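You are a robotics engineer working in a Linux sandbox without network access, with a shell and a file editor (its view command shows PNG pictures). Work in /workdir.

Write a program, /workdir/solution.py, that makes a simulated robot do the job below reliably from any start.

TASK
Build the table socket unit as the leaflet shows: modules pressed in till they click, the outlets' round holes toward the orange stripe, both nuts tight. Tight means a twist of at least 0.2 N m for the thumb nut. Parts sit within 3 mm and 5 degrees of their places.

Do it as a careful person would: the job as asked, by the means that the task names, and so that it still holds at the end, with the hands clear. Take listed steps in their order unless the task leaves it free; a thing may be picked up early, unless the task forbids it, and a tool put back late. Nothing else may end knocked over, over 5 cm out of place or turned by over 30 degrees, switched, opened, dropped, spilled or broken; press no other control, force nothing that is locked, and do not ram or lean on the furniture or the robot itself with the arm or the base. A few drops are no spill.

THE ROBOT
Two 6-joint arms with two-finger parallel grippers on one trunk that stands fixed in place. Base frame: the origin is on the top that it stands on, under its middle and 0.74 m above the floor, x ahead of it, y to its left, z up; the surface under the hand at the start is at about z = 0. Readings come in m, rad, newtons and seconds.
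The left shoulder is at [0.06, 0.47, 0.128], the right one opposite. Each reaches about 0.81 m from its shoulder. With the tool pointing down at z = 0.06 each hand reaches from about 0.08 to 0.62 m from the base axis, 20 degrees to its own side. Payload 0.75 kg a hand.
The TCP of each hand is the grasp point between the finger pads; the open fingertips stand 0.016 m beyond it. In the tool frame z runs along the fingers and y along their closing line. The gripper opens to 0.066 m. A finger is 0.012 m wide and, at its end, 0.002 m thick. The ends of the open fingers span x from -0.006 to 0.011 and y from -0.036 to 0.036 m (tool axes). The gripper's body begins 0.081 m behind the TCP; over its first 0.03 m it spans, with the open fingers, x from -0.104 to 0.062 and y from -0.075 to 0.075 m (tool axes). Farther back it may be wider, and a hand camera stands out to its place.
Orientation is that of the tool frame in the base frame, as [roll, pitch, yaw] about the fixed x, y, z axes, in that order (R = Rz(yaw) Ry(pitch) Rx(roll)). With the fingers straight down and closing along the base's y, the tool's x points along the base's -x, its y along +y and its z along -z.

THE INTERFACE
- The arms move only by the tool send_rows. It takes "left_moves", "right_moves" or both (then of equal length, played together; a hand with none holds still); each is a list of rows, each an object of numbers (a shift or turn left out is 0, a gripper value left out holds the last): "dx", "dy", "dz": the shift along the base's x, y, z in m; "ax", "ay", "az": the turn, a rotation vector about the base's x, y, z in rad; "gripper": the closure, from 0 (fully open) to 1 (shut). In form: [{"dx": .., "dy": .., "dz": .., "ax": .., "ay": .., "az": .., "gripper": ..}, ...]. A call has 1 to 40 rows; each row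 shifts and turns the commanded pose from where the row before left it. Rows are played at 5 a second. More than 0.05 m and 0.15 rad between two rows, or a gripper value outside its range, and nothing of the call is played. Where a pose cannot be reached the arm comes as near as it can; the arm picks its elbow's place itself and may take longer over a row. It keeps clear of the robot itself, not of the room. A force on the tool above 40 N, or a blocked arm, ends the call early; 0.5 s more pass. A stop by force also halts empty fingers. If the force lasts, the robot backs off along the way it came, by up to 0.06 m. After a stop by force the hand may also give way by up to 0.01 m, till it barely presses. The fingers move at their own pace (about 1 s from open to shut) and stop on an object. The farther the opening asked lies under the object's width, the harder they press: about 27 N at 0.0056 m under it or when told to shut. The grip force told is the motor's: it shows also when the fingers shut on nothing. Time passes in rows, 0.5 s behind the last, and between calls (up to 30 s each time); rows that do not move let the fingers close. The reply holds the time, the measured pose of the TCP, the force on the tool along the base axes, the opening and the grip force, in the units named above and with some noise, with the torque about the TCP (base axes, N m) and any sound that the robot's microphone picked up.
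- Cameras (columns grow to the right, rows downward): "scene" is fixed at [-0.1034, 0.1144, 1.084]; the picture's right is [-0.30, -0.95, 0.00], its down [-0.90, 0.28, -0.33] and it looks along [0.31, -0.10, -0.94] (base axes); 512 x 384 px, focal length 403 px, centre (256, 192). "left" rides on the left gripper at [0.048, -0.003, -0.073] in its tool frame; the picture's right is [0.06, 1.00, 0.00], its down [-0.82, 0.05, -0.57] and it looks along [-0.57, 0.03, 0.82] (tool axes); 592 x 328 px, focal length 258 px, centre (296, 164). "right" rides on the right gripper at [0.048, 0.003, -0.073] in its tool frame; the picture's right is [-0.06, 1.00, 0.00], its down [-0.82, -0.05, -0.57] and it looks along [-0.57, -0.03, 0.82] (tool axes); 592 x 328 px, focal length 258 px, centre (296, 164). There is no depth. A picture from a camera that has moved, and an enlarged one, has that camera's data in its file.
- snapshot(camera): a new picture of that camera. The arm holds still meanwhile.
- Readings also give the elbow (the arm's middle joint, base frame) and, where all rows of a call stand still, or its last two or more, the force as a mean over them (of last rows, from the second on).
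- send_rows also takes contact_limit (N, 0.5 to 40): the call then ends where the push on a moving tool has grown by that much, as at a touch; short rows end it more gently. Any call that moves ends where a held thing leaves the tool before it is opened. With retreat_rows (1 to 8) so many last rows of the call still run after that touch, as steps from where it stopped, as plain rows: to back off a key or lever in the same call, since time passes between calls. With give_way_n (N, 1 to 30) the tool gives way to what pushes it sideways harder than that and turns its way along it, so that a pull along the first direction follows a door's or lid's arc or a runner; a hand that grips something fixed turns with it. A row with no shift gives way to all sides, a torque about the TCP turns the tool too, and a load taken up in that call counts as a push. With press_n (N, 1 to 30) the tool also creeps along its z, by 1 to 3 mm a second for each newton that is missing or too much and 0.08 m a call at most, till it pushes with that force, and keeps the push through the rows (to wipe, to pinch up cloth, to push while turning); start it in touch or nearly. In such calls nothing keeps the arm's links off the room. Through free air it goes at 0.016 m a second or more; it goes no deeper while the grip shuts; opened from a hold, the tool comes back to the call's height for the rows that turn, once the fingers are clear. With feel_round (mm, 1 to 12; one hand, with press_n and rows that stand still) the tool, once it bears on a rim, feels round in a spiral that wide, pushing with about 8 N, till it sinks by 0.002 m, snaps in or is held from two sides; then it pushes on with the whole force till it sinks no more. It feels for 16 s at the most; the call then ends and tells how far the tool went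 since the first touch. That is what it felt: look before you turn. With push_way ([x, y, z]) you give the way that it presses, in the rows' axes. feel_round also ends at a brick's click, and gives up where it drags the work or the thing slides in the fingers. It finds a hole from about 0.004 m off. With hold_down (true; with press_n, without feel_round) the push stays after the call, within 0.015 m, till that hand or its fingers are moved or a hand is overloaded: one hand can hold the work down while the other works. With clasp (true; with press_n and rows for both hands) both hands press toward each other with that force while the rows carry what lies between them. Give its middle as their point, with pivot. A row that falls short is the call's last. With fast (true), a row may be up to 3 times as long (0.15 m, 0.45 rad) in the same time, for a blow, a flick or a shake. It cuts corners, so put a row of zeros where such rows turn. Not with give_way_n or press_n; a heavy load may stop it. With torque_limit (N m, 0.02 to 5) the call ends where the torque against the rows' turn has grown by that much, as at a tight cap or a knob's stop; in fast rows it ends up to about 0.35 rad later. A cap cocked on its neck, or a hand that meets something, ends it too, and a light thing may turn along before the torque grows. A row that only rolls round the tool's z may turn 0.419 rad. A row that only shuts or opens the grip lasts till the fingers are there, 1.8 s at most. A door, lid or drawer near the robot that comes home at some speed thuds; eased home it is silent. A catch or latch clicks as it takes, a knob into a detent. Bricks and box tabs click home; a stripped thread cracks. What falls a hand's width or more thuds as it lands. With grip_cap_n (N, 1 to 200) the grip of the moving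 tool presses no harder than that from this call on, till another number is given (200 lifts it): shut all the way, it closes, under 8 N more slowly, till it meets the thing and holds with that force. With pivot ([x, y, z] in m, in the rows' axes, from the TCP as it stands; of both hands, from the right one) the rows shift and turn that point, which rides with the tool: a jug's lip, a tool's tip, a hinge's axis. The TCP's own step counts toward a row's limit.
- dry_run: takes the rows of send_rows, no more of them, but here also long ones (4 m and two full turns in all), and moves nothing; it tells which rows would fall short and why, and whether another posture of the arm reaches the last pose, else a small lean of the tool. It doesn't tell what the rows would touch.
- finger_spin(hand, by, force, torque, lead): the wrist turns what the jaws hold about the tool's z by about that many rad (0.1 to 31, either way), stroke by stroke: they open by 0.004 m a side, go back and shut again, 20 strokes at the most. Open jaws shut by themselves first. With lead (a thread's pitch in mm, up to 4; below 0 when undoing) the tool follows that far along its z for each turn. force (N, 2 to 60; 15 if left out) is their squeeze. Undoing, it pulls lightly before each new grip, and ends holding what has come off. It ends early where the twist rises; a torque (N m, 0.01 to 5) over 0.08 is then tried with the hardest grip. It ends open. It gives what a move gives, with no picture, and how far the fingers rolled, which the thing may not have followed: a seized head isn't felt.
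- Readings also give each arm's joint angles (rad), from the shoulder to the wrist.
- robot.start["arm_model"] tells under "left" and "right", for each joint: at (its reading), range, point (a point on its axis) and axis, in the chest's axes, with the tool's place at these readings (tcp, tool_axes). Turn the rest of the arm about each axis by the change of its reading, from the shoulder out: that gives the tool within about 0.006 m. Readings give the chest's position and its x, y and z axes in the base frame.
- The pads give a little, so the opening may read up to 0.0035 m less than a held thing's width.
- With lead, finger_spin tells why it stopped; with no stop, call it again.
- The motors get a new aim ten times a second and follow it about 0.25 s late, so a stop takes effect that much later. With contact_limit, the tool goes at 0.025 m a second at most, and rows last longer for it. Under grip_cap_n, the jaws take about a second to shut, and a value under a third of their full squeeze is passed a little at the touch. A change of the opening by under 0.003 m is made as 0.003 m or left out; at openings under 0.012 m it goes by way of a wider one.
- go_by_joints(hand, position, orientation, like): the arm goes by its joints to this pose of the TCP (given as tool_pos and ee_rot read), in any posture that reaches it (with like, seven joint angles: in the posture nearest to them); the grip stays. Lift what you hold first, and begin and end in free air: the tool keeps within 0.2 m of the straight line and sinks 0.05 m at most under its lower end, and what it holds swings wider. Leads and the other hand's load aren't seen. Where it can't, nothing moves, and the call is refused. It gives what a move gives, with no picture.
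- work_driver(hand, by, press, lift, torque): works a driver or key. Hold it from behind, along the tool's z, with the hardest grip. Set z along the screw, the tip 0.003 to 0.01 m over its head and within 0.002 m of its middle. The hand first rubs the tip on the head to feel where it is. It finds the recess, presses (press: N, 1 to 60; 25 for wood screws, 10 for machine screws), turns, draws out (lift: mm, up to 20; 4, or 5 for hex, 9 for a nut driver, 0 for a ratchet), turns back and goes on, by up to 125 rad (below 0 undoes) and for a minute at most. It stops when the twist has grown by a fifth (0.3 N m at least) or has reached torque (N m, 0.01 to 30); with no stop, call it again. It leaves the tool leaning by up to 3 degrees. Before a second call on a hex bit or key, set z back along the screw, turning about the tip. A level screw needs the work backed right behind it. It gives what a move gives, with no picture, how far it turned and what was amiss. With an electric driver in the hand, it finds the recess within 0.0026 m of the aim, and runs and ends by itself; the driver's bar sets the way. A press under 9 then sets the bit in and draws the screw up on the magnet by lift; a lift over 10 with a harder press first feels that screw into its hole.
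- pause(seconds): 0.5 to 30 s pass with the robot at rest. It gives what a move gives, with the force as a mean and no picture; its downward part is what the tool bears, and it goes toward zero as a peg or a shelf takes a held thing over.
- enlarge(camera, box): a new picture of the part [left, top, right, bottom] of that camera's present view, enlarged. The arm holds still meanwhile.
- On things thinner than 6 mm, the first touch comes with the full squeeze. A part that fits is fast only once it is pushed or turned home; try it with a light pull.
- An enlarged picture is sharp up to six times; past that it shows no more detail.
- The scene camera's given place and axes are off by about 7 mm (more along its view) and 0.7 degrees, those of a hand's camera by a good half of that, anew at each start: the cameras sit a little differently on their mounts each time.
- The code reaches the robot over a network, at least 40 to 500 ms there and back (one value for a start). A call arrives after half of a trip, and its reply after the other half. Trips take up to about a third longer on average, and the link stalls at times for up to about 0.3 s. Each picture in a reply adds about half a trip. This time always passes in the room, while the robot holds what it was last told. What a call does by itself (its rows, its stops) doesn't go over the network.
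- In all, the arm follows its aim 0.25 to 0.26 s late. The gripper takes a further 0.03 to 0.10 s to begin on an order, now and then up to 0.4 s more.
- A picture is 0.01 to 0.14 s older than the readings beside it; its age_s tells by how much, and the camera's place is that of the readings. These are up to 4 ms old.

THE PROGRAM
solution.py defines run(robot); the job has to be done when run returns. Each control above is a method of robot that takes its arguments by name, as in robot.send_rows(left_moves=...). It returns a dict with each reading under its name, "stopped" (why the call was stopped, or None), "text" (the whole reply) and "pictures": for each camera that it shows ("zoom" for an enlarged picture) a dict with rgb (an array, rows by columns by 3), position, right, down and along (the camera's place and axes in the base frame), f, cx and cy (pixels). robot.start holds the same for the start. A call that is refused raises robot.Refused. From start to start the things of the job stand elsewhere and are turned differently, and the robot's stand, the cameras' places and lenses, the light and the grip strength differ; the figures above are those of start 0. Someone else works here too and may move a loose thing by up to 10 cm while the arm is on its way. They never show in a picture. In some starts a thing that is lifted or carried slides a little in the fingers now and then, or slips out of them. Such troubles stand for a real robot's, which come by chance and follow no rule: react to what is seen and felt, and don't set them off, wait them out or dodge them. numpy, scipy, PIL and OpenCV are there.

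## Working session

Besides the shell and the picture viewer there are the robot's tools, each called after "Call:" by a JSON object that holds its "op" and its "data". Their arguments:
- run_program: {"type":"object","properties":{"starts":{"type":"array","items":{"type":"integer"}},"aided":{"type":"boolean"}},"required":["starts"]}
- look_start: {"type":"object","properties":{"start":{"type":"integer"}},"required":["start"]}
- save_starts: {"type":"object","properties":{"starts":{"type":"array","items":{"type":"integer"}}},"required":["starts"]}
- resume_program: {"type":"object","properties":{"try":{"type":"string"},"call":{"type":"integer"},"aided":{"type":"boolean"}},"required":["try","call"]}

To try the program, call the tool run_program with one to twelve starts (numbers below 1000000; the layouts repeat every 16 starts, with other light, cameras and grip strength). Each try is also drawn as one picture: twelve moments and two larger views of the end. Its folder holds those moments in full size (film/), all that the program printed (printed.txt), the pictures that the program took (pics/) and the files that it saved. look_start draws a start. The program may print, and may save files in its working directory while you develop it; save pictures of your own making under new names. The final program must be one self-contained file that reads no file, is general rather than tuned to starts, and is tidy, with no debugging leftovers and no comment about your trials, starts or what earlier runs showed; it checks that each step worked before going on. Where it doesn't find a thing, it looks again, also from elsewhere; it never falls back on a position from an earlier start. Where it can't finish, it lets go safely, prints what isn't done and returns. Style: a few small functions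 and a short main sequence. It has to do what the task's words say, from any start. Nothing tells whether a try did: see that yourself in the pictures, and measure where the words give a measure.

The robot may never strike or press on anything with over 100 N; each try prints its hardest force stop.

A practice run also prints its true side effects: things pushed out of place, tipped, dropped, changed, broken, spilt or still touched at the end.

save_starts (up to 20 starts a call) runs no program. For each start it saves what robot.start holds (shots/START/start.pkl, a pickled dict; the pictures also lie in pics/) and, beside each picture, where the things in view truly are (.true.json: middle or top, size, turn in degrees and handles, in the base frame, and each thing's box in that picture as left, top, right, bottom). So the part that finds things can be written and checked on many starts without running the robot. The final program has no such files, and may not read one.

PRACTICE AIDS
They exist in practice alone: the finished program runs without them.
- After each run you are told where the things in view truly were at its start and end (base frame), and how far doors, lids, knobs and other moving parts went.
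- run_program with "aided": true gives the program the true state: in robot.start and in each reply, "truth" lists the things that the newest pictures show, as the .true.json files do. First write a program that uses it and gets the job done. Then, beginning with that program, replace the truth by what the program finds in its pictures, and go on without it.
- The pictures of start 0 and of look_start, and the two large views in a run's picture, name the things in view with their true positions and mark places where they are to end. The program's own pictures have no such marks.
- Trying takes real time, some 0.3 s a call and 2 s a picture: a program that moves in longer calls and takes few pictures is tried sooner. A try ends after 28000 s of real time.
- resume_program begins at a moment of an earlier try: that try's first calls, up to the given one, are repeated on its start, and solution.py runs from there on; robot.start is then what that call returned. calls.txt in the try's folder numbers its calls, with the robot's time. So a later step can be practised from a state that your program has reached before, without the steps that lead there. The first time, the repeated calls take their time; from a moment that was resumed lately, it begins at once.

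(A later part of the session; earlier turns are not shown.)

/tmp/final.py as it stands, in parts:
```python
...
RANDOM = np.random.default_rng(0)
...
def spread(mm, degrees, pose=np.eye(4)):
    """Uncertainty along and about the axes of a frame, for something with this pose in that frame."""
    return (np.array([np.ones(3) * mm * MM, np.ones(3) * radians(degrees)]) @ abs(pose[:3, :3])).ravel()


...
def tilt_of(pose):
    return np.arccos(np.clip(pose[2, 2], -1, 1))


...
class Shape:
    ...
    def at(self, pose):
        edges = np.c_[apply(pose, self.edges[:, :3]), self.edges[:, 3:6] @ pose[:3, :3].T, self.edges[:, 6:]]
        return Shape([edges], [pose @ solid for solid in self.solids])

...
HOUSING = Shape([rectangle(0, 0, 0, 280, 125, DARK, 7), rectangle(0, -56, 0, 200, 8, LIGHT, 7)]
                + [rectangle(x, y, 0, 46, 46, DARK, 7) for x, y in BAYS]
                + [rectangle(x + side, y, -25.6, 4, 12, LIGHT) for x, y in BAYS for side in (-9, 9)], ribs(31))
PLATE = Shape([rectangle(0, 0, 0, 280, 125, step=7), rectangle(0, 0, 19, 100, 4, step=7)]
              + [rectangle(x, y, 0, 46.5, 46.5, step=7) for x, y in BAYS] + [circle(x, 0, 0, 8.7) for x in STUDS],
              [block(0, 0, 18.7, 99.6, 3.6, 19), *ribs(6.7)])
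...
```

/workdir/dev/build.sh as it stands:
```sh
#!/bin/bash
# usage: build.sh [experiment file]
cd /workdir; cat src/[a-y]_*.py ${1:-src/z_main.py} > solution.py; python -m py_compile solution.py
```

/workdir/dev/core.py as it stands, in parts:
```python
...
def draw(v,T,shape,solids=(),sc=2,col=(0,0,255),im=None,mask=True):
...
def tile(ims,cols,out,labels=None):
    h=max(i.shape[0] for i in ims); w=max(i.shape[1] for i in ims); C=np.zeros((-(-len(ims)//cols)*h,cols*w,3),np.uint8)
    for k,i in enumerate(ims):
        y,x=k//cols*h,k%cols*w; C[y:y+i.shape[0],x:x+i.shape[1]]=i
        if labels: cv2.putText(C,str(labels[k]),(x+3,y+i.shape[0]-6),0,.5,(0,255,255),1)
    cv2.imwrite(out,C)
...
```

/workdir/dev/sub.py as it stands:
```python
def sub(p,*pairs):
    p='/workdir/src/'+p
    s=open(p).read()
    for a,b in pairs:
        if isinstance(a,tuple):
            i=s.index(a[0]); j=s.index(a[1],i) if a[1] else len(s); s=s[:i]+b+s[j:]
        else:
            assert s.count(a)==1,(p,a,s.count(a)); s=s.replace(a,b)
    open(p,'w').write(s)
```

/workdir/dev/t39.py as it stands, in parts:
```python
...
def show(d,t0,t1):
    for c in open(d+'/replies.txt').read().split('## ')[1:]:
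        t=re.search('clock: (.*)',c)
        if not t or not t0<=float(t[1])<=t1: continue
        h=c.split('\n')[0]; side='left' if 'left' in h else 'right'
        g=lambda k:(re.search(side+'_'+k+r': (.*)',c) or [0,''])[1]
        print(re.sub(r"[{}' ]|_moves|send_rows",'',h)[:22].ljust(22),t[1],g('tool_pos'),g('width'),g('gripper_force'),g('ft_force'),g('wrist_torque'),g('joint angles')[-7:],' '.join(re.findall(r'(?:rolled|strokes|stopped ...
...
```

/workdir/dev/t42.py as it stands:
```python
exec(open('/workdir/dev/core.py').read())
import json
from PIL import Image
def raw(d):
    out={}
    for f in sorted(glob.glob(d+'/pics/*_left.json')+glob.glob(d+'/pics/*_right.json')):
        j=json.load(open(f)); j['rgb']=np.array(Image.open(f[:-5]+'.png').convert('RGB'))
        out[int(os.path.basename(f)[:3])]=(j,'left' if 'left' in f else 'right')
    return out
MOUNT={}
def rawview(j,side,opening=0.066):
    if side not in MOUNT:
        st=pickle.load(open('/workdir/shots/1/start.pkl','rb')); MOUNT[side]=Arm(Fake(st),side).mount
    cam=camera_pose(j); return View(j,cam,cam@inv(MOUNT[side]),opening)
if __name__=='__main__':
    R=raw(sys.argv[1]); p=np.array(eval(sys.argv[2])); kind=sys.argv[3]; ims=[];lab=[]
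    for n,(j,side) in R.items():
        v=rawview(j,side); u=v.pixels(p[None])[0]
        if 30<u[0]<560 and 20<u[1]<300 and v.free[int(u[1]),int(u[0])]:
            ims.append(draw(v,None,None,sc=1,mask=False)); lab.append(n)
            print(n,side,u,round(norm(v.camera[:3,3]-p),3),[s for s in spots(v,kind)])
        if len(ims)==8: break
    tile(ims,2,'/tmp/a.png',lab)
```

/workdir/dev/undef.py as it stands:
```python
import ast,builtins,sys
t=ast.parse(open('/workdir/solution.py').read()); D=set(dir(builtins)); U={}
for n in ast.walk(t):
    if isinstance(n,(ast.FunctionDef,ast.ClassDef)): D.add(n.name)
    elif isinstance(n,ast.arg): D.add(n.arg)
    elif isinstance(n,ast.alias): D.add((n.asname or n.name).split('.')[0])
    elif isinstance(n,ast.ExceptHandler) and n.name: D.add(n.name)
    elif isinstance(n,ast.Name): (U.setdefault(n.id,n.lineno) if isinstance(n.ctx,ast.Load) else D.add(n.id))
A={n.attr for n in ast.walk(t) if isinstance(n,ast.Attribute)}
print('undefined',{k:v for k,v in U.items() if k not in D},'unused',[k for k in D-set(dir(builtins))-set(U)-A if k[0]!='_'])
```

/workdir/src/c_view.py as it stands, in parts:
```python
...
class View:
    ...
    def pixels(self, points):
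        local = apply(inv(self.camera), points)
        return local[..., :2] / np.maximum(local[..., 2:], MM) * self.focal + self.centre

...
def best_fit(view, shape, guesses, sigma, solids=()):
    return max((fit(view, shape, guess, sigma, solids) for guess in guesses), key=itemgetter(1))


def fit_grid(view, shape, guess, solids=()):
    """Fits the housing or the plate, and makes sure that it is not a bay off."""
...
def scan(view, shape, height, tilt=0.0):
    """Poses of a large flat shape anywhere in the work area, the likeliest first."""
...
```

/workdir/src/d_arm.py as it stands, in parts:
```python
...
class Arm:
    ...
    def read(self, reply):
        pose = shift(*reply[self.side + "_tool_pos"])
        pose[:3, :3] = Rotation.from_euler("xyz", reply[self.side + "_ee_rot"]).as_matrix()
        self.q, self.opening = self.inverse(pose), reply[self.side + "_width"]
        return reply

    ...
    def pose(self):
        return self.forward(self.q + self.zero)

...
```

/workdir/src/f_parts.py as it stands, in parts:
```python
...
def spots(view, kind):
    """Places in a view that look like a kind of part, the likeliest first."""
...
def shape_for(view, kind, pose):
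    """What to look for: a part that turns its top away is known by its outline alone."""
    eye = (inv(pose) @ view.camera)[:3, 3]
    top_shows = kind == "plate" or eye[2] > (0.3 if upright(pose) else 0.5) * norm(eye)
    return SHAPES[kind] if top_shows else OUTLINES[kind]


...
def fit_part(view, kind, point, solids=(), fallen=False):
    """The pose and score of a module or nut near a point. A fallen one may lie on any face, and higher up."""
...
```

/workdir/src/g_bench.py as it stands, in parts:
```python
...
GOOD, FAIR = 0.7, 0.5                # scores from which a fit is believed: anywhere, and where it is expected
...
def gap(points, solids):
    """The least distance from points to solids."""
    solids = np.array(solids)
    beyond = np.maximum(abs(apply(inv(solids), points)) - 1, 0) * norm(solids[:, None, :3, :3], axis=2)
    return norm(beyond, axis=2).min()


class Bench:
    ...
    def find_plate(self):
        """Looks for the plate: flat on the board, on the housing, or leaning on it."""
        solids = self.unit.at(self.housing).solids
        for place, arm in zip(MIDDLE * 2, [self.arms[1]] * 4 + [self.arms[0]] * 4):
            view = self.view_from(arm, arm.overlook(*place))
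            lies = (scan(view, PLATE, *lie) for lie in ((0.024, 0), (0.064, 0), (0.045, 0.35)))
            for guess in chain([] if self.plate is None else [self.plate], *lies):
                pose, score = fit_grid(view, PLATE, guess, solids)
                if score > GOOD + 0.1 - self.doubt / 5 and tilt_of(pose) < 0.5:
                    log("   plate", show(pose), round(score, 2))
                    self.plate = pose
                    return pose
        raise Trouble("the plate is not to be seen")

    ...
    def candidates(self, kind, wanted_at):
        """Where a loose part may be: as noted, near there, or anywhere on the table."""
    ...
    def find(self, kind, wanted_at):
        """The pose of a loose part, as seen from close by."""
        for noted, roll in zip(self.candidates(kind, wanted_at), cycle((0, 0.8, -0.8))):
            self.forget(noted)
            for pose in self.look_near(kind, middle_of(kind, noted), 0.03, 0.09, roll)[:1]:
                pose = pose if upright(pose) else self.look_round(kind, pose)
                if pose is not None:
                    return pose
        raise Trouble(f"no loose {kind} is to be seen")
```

View /tmp/a.png

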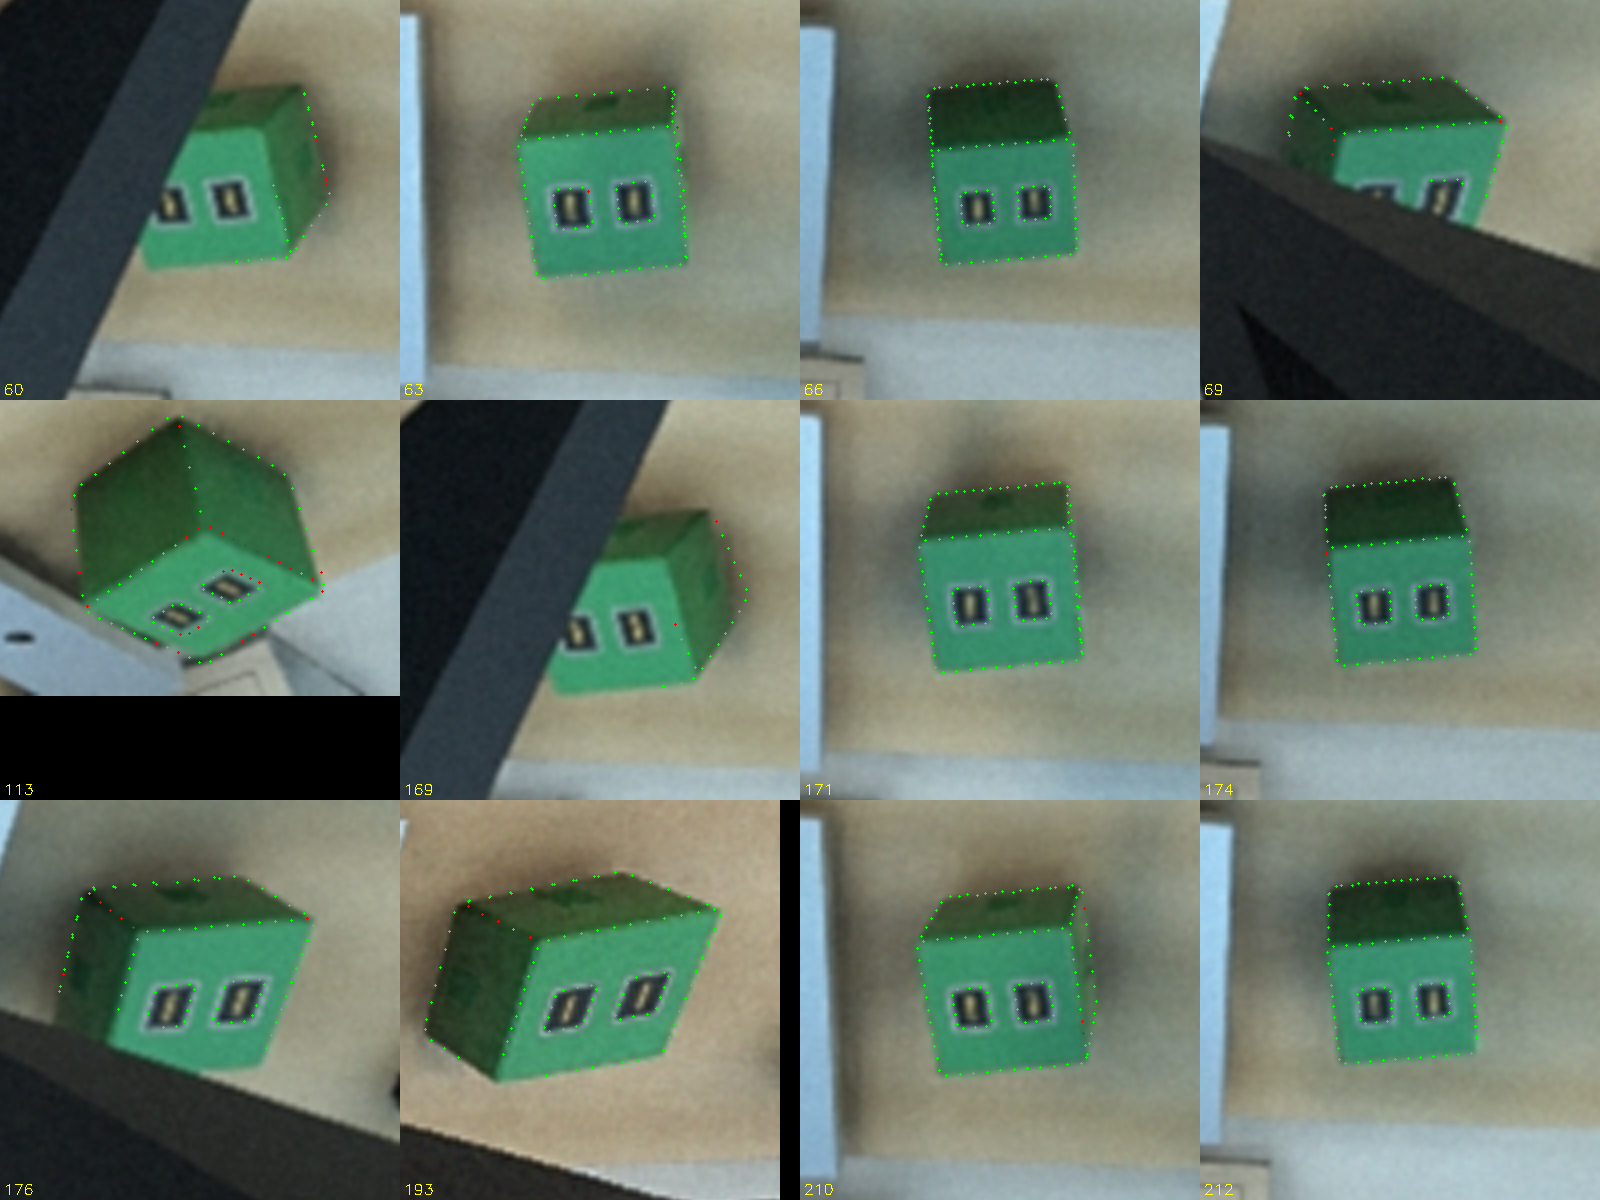

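```bash
cd /workdir && sed -n 30,50p runs/047_start404/calls.txt; cat > dev/t44.py <<'EOF'
__name__='x'
exec(open('/workdir/dev/t42.py').read())
R=raw(sys.argv[1]); ims=[];lab=[]
for n in map(int,sys.argv[2:]):
    v=rawview(*R[n])
    H,hs=max((fit_grid(v,HOUSING,g) for g in list(scan(v,HOUSING,.047))[:4]),key=itemgetter(1)); print('H',show(H),hs)
    solids=HOUSING.at(H).solids if hs>.6 else ()
    for lie in ((0.024, 0), (0.064, 0), (0.045, 0.35)):
        for g in scan(v,PLATE,*lie):
            T,sc=fit_grid(v,PLATE,g,solids)
            if sc>.55:
                print(n,lie,show(T),round(sc,2)); ims.append(draw(v,T,PLATE,solids,sc=1,mask=False)); lab.append(f'{n} {sc:.2f}')
tile(ims[:8],2,'/tmp/a.png',lab)
EOF
ls runs/047_start404/pics | grep png | sed -n 12,26p | tr '\n' ' '; python dev/t44.py runs/047_start404 42
```

```text
30 72.7 s snapshot
31 80.5 s send_rows
32 80.7 s snapshot
33 87.4 s send_rows
34 87.6 s snapshot
35 101.2 s send_rows
36 101.3 s snapshot
37 122.8 s send_rows
38 122.9 s snapshot
39 143.1 s send_rows
40 143.3 s snapshot
41 153.9 s send_rows
42 154.0 s snapshot
43 163.0 s send_rows
44 163.2 s snapshot
45 174.1 s send_rows
46 174.3 s snapshot
47 185.5 s send_rows
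48 185.7 s snapshot
49 197.3 s send_rows
50 197.4 s snapshot
026_right.png 028_right.png 031_right.png 034_right.png 036_right.png 039_right.png 042_right.png 045_right.png 048_right.png 051_right.png 054_right.png 057_left.png 060_left.png 063_left.png 066_left.png H [418.44  21.85  23.94   1.04   1.13 -92.05] 0.3880463871543265
42 (0.024, 0) [420.68  22.06  21.66   2.9   -0.14  87.96] 0.91
42 (0.024, 0) [420.68  22.06  21.67   0.13   2.94 -92.01] 0.91
42 (0.024, 0) [420.8   22.16  21.38   0.4    2.97 -91.94] 0.91
42 (0.024, 0) [420.79  22.15  21.42   2.94  -0.37  88.02] 0.91
42 (0.024, 0) [418.65 -29.89  20.39   2.62   0.43  87.77] 0.62
```

```bash
cd /workdir && sed -n 1,34p runs/047_start404/calls.txt | grep snap | tr '\n' ';'; ls runs/047_start404/pics | grep png | sed -n 4,30p | tr '\n' ' '; python dev/t44.py runs/047_start404 34 36; cp /tmp/a.png /tmp/b.png; python - <<'EOF'
__name__='x'
exec(open('/workdir/dev/t42.py').read())
R=raw('/workdir/runs/047_start404'); ns=[31,34,36,39]
tile([draw(rawview(*R[n]),None,None,sc=1,mask=False) for n in ns],2,'/tmp/a.png',ns)
EOF
```

```text
3 6.5 s snapshot;5 9.0 s snapshot;7 13.4 s snapshot;9 17.4 s snapshot;11 21.3 s snapshot;13 25.5 s snapshot;15 34.0 s snapshot;18 44.2 s snapshot;20 48.1 s snapshot;22 52.3 s snapshot;24 56.5 s snapshot;26 65.0 s snapshot;28 69.5 s snapshot;30 72.7 s snapshot;32 80.7 s snapshot;34 87.6 s snapshot;004_left.png 006_right.png 009_left.png 011_left.png 014_left.png 016_left.png 019_left.png 023_right.png 026_right.png 028_right.png 031_right.png 034_right.png 036_right.png 039_right.png 042_right.png 045_right.png 048_right.png 051_right.png 054_right.png 057_left.png 060_left.png 063_left.png 066_left.png 069_left.png 071_left.png 075_right.png 077_right.png H [216.19  20.28  45.72  -0.5    3.36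 -80.33] 0.9165720771850171
34 (0.064, 0) [214.22  21.95  20.89   2.49   1.21  99.31] 0.57
34 (0.064, 0) [214.71  21.88  19.68   0.01   0.81 -79.86] 0.57
H [215.2   21.56  46.86  -0.37   2.55 -79.46] 0.8462479608482871
36 (0.024, 0) [213.08  22.7   24.21  -1.53   3.7  -79.43] 0.78
36 (0.024, 0) [417.2   13.79  15.05  -0.8    2.63 -92.35] 0.89
36 (0.024, 0) [213.68  21.09  22.48   2.87   0.6  100.48] 0.81
36 (0.024, 0) [417.22  13.79  15.03   2.6    0.79  87.62] 0.89
36 (0.024, 0) [417.99  13.96  14.11   2.7    0.34  87.81] 0.9
36 (0.024, 0) [418.18  14.01  13.88  -0.25   2.72 -92.11] 0.9
36 (0.064, 0) [214.95  21.74  46.02   1.87  -0.55 100.41] 0.56
36 (0.064, 0) [214.91  21.74  46.11   0.47   1.78 -79.57] 0.59
36 (0.064, 0) [212.82  21.14  45.94   5.39  -1.5  -79.53] 0.59
36 (0.045, 0.35) [215.64  21.95  30.74  16.62 -11.26 -78.9 ] 0.56
36 (0.045, 0.35) [211.24  21.15  32.28  10.1    9.92 100.13] 0.61
```

View /tmp/a.png

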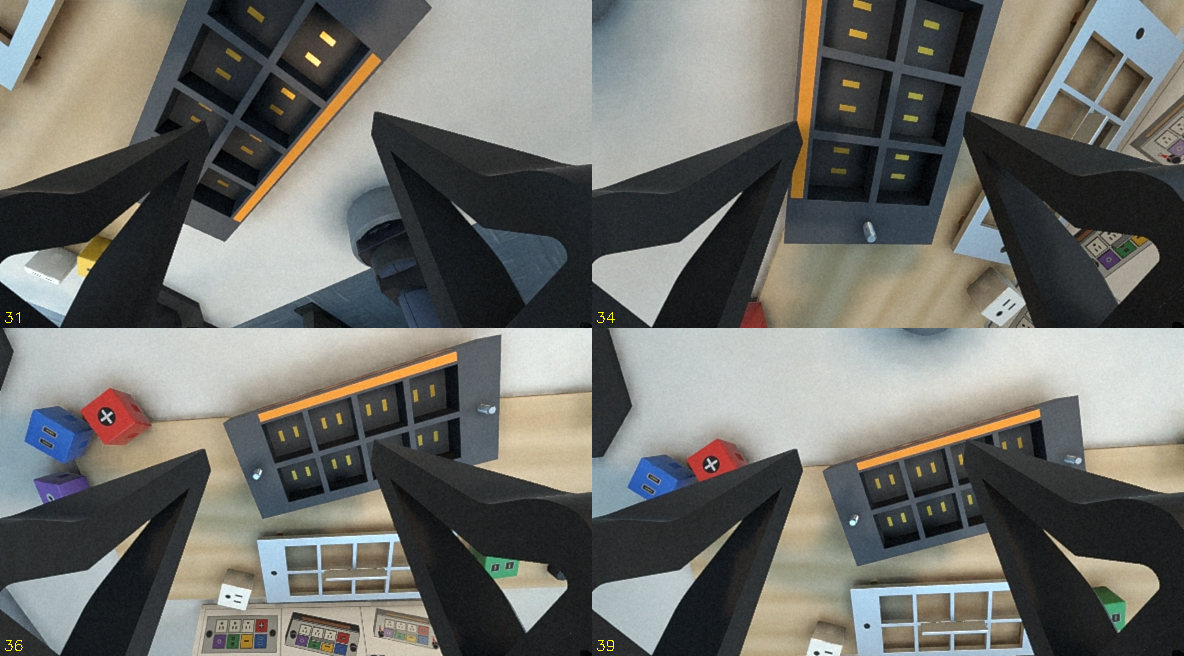

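```bash
cd /workdir && python - <<'EOF'
exec(open('dev/sub.py').read())
sub('g_bench.py',('''                if score > GOOD + 0.1 - self.doubt / 5 and tilt_of(pose) < 0.5:
''','''                clear = gap(pose[None, :3, 3], HOUSING.at(self.housing).solids) > 0.004
                if score > GOOD + 0.1 - self.doubt / 5 and tilt_of(pose) < 0.5 and clear:
'''),('''        """Looks for the plate: flat on the board, on the housing, or leaning on it."""''','''        """Looks for the plate: on the board, on the housing or leaning on it, but not in its like-shaped grid."""'''))
EOF
awk '{print $1,$2,$4}' runs/047_start409/calls.txt | sed -n 355,460p | tr '\n' ';'; ls runs/047_start409/pics | grep png | tail -60 | tr '\n' ' '
```

```text
355 750.6 send_rows;356 762.0 send_rows;357 762.2 snapshot;358 831.0 finger_spin;359 831.9 send_rows;360 833.5 send_rows;361 834.3 send_rows;362 838.6 send_rows;363 838.7 snapshot;364 841.7 send_rows;365 842.8 send_rows;366 844.2 send_rows;367 923.5 finger_spin;368 924.3 send_rows;369 925.9 send_rows;370 926.8 send_rows;371 931.3 send_rows;372 931.4 snapshot;373 934.3 send_rows;374 935.3 send_rows;375 936.7 send_rows;376 937.9 send_rows;377 939.2 send_rows;378 940.5 send_rows;379 941.7 send_rows;380 942.9 send_rows;381 1000.9 finger_spin;382 1002.0 send_rows;383 1003.6 send_rows;384 1004.6 send_rows;385 1005.7 send_rows;386 1005.9 snapshot;387 1008.9 send_rows;388 1010.0 send_rows;389 1011.4 send_rows;390 1012.6 send_rows;391 1013.9 send_rows;392 1015.1 send_rows;393 1016.4 send_rows;394 1017.6 send_rows;395 1018.8 send_rows;396 1019.9 send_rows;397 1021.5 send_rows;398 1022.7 send_rows;399 1024.0 send_rows;400 1024.1 snapshot;401 1029.9 send_rows;402 1032.9 send_rows;403 1033.1 snapshot;404 1040.4 send_rows;405 1040.6 snapshot;406 1048.8 send_rows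;407 1049.0 snapshot;408 1055.2 send_rows;409 1055.3 snapshot;410 1062.1 send_rows;411 1062.2 snapshot;412 1063.8 send_rows;413 1065.2 send_rows;414 1066.1 send_rows;415 1071.9 send_rows;416 1072.0 snapshot;417 1077.2 send_rows;418 1077.3 snapshot;419 1085.3 send_rows;420 1085.4 snapshot;421 1087.0 send_rows;422 1088.4 send_rows;423 1089.3 send_rows;424 1093.2 send_rows;425 1093.3 snapshot;426 1098.3 send_rows;427 1098.5 snapshot;428 1105.8 send_rows;429 1106.0 snapshot;430 1107.5 send_rows;431 1108.9 send_rows;432 1109.8 send_rows;433 1112.8 send_rows;434 1113.0 snapshot;435 1120.9 send_rows;436 1121.0 snapshot;437 1128.6 send_rows;438 1128.7 snapshot;439 1130.3 send_rows;440 1131.7 send_rows;441 1132.5 send_rows;442 1135.6 send_rows;443 1135.7 snapshot;444 1143.9 send_rows;445 1144.0 snapshot;446 1152.0 send_rows;447 1152.2 snapshot;448 1154.2 send_rows;449 1155.4 send_rows;450 1156.8 send_rows;451 1157.9 send_rows;452 1159.3 send_rows;453 1159.4 snapshot;454 1165.1 send_rows;455 1165.2 snapshot;456 1168.2 send_rows;457 1175.3 send_rows;458 1176.5 send_rows;459 1177.7 send_rows;460 1178.8 send_rows;297_right.png 299_right.png 303_right.png 308_right.png 316_right.png 322_left.png 324_left.png 330_left.png 333_left.png 335_left.png 339_left.png 345_right.png 353_right.png 355_right.png 357_right.png 363_right.png 365_right.png 367_right.png 369_right.png 375_right.png 380_right.png 383_left.png 385_left.png 392_left.png 394_left.png 396_left.png 401_left.png 408_left.png 418_left.png 433_left.png 447_left.png 450_right.png 452_right.png 454_right.png 457_right.png 459_right.png 464_right.png 466_right.png 468_right.png 473_right.png 475_right.png 477_right.png 483_right.png 485_right.png 487_right.png 492_right.png 494_right.png 496_right.png 502_right.png 504_right.png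 517_right.png 519_right.png 521_right.png 527_right.png 529_right.png 531_right.png 538_right.png 545_right.png 555_right.png 568_right.png 
```

```bash
cd /workdir && python - <<'EOF'
__name__='x'
exec(open('/workdir/dev/t42.py').read())
R=raw('/workdir/runs/047_start409'); ns=[450,452,454,457,459,464,466,468,473,475,477,483,485,487,492,494,496,502]
tile([draw(rawview(*R[n]),None,None,sc=1,mask=False) for n in ns],3,'/tmp/a.png',ns)
EOF
```

```text
(no output)
```

View /tmp/a.png

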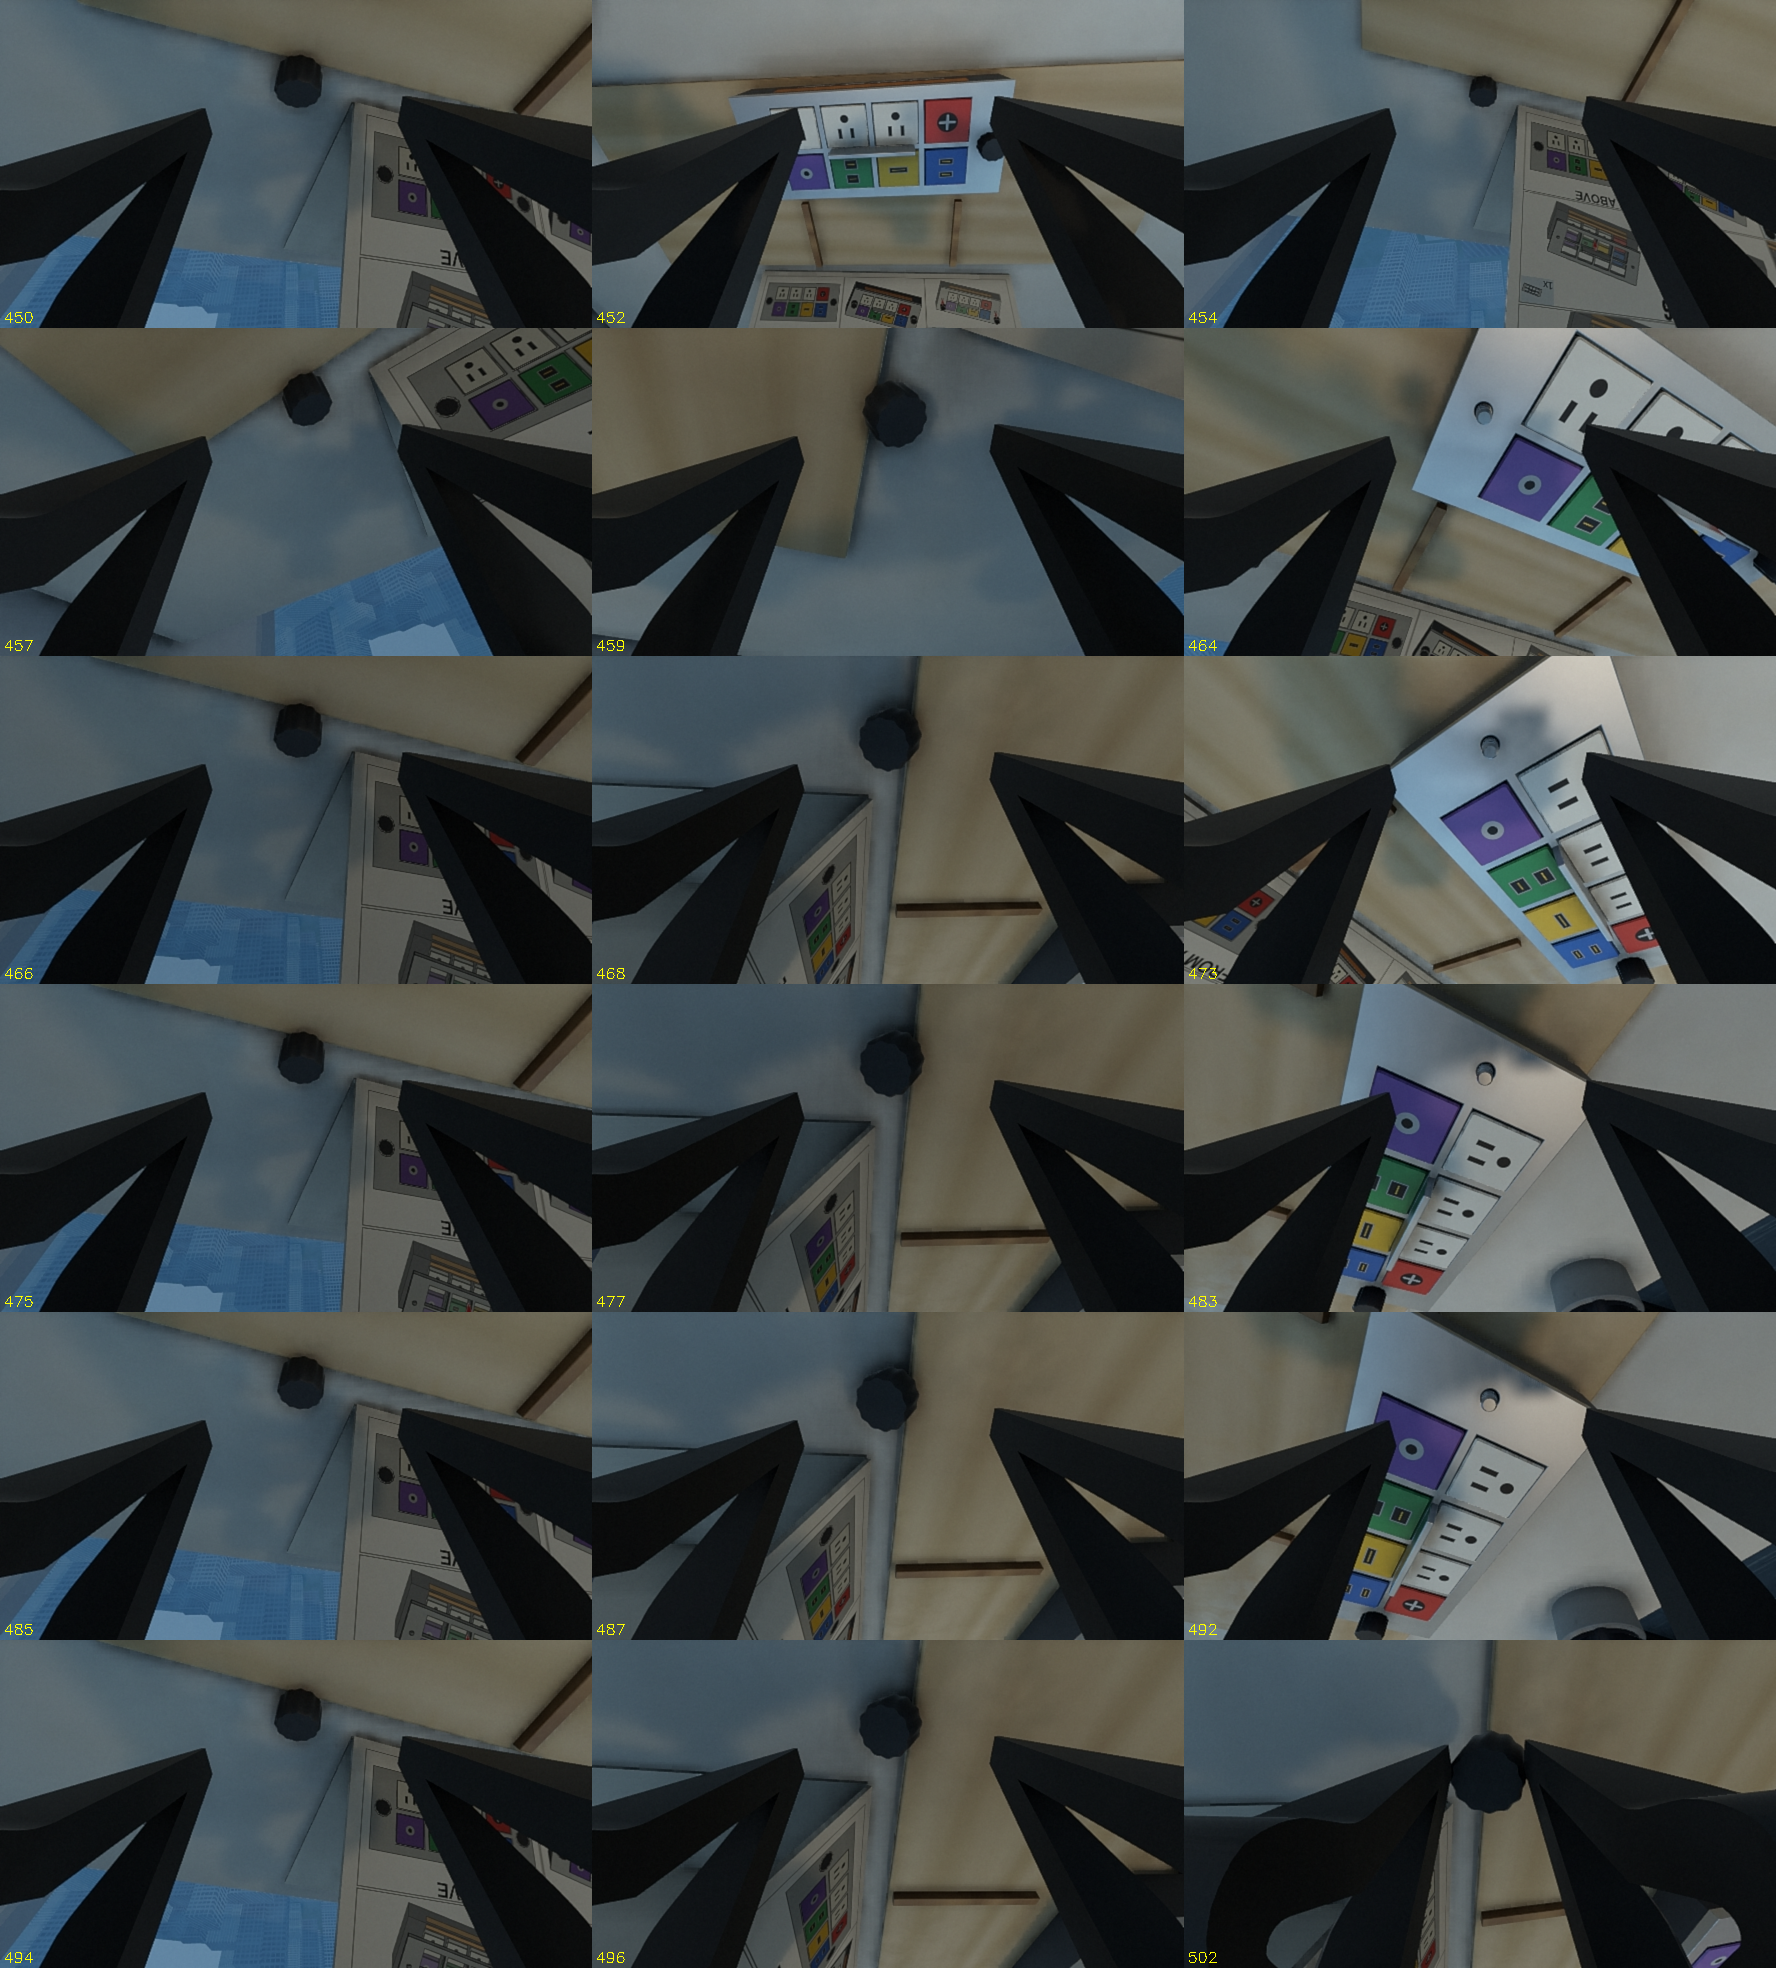

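```bash
cd /workdir && cat > dev/t45.py <<'EOF'
__name__='x'
exec(open('/workdir/dev/t42.py').read())
R=raw('/workdir/runs/047_start409'); ims=[]; lab=[]
def crop(v,T,shape,l):
    c=v.pixels(T[None,:3,3])[0].astype(int)*4; v.rgb=np.clip(v.rgb*2.2,0,255).astype(np.uint8); im=draw(v,T,shape,sc=4,mask=False)
    im=cv2.copyMakeBorder(im,200,200,200,200,0); ims.append(im[c[1]:c[1]+400,c[0]:c[0]+400]); lab.append(l)
for a,b in ((450,None),(457,459),(466,468),(475,477),(485,487),(494,496)):
    v=rawview(*R[a]); s=min(spots(v,'nut'),key=lambda s:norm(s-[.5,-.33,.03]))
    T,sc=fit_part(v,'nut',s,(),True); print(a,show(T),round(sc,2),'tilt',np.degrees(tilt_of(T)).round(1)); crop(v,T,shape_for(v,'nut',T),a)
    if b:
        v=rawview(*R[b]); s=min(spots(v,'nut'),key=lambda s:norm(s-[.5,-.33,.03]))
        U,sc=fit_part(v,'nut',s,(),True); print('  free',b,show(U),round(sc,2),'tilt',np.degrees(tilt_of(U)).round(1))
        G=T.copy(); G[:3,3]=U[:3,3]
        U,sc=best_fit(v,shape_for(v,'nut',G),[G]*4,spread(4,3)); print('  pre',b,show(inv(G)@U),round(sc,2)); crop(v,U,shape_for(v,'nut',G),b)
tile(ims,4,'/tmp/a.png',lab)
EOF
python dev/t45.py
```

```text
450 [ 493.55 -330.88   28.13   -2.4     2.25 -173.69] 0.63 tilt 2.2
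457 [ 497.23 -325.66   28.52   -3.63   -0.6  -165.61] 0.67 tilt 2.5
  free 459 [ 506.56 -324.     27.4   -33.93    1.14 -166.43] 0.72 tilt 23.0
  pre 459 [  0.28  -0.42   0.98  -1.8  -17.4   -3.43] 0.75
466 [ 493.79 -330.77   28.33   -1.85    2.24 -174.43] 0.64 tilt 1.9
  free 468 [ 502.42 -339.19   26.96  -33.41   10.25 -166.5 ] 0.7 tilt 23.6
  pre 468 [ 1.63  1.84  7.17  3.71 -8.47 -0.1 ] 0.54
475 [ 493.23 -331.01   28.85   -1.06    1.68 -177.92] 0.62 tilt 1.3
  free 477 [ 502.61 -338.43   27.72   34.37    2.19  156.44] 0.76 tilt 24.5
  pre 477 [ 1.86  1.92  6.81  5.13 -9.73  0.55] 0.54
485 [ 493.85 -330.35   28.2    -3.44    1.53 -173.93] 0.67 tilt 2.5
  free 487 [ 503.07 -338.82   27.45  -36.28    7.4  -166.72] 0.74 tilt 25.0
  pre 487 [ 2.31  1.97  6.7   3.93 -8.37 -1.6 ] 0.58
494 [ 493.91 -330.53   27.89   -3.14    1.91 -172.94] 0.64 tilt 2.4
  free 496 [ 502.66 -338.89   26.69  -34.43   10.36 -166.38] 0.68 tilt 24.3
  pre 496 [ 1.76  1.98  7.5   3.9  -8.13 -1.  ] 0.57
```

View /tmp/a.png

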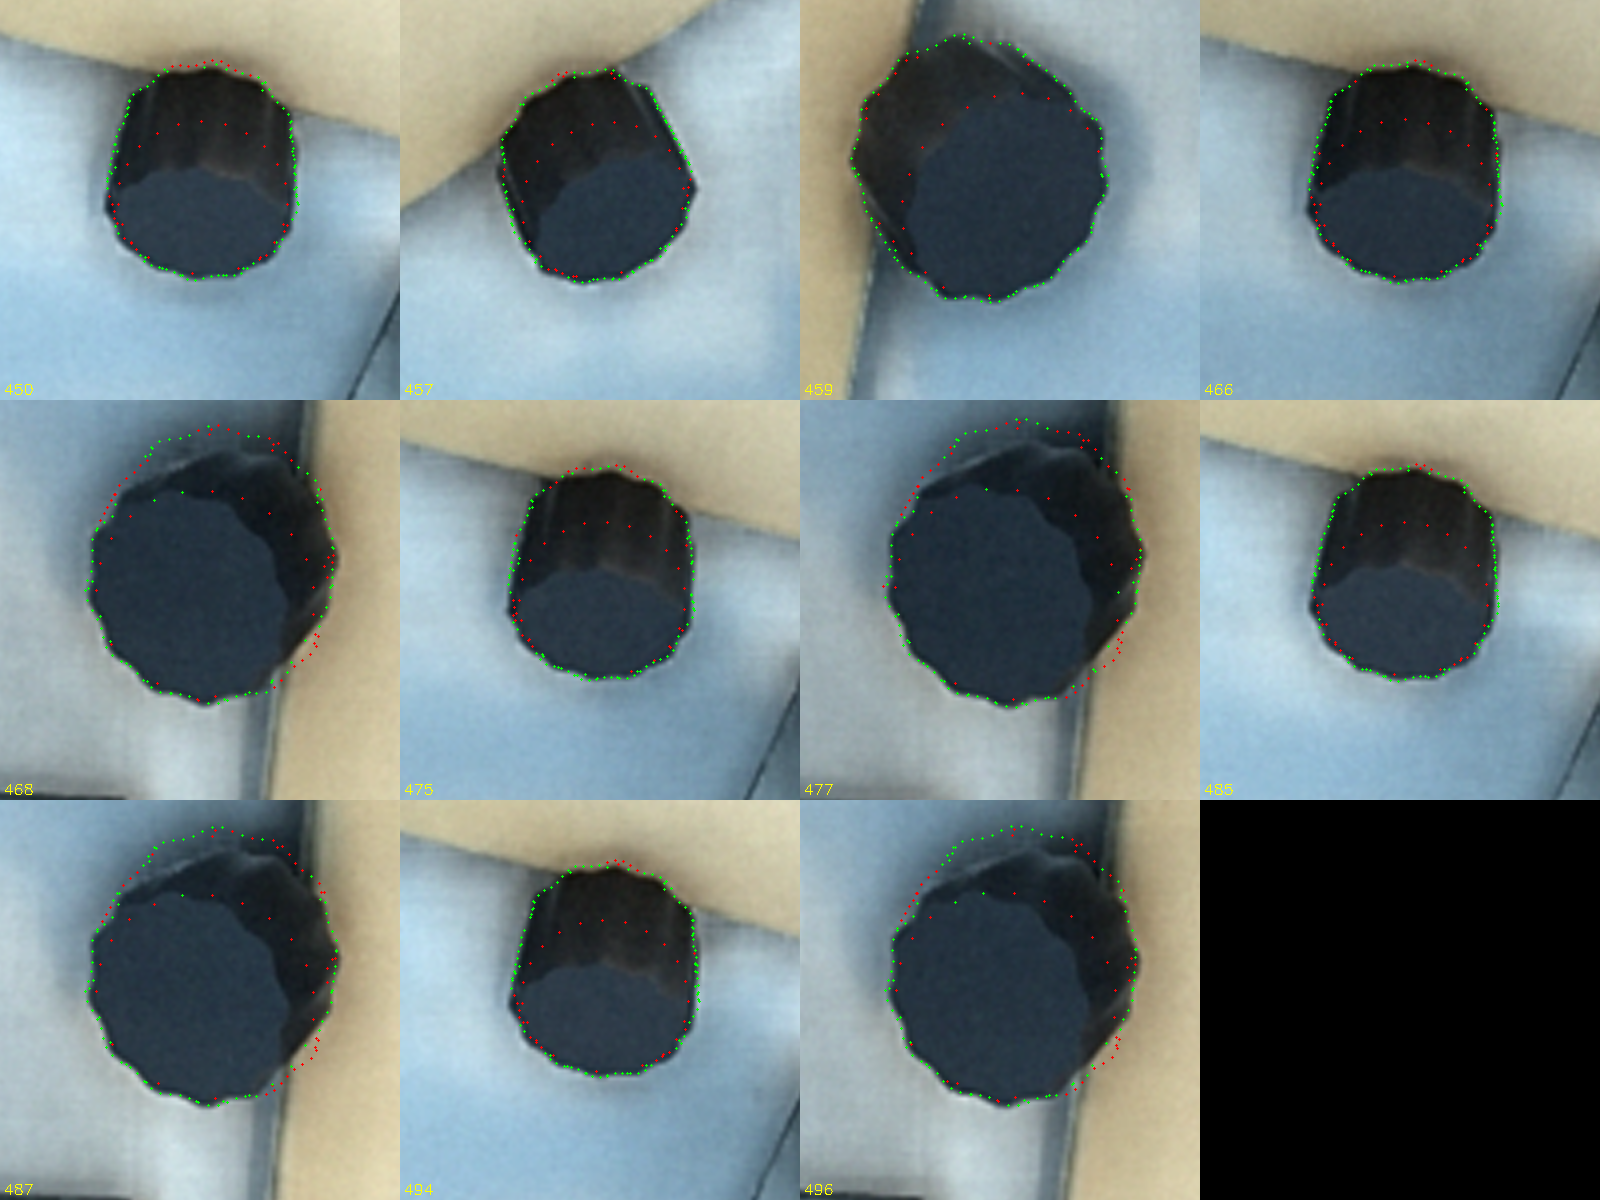

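```bash
cd /workdir && python - <<'EOF'
exec(open('dev/sub.py').read())
sub('g_bench.py',('''        for noted, roll in zip(self.candidates(kind, wanted_at), cycle((0, 0.8, -0.8))):
''','''        rolls = RANDOM.permutation([1.6, -1.6, 0.8, -0.8]) if self.doubt else (0, 0.8, -0.8)
        for noted, roll in zip(self.candidates(kind, wanted_at), cycle(rolls)):
'''),('''        """The pose of a loose part, as seen from close by."""''','''        """The pose of a loose part, as seen from close by; after a mishap, from another side."""'''))
EOF
bash dev/build.sh && python dev/undef.py
```

```text
undefined {} unused ['now', 'run', 'restore']
```

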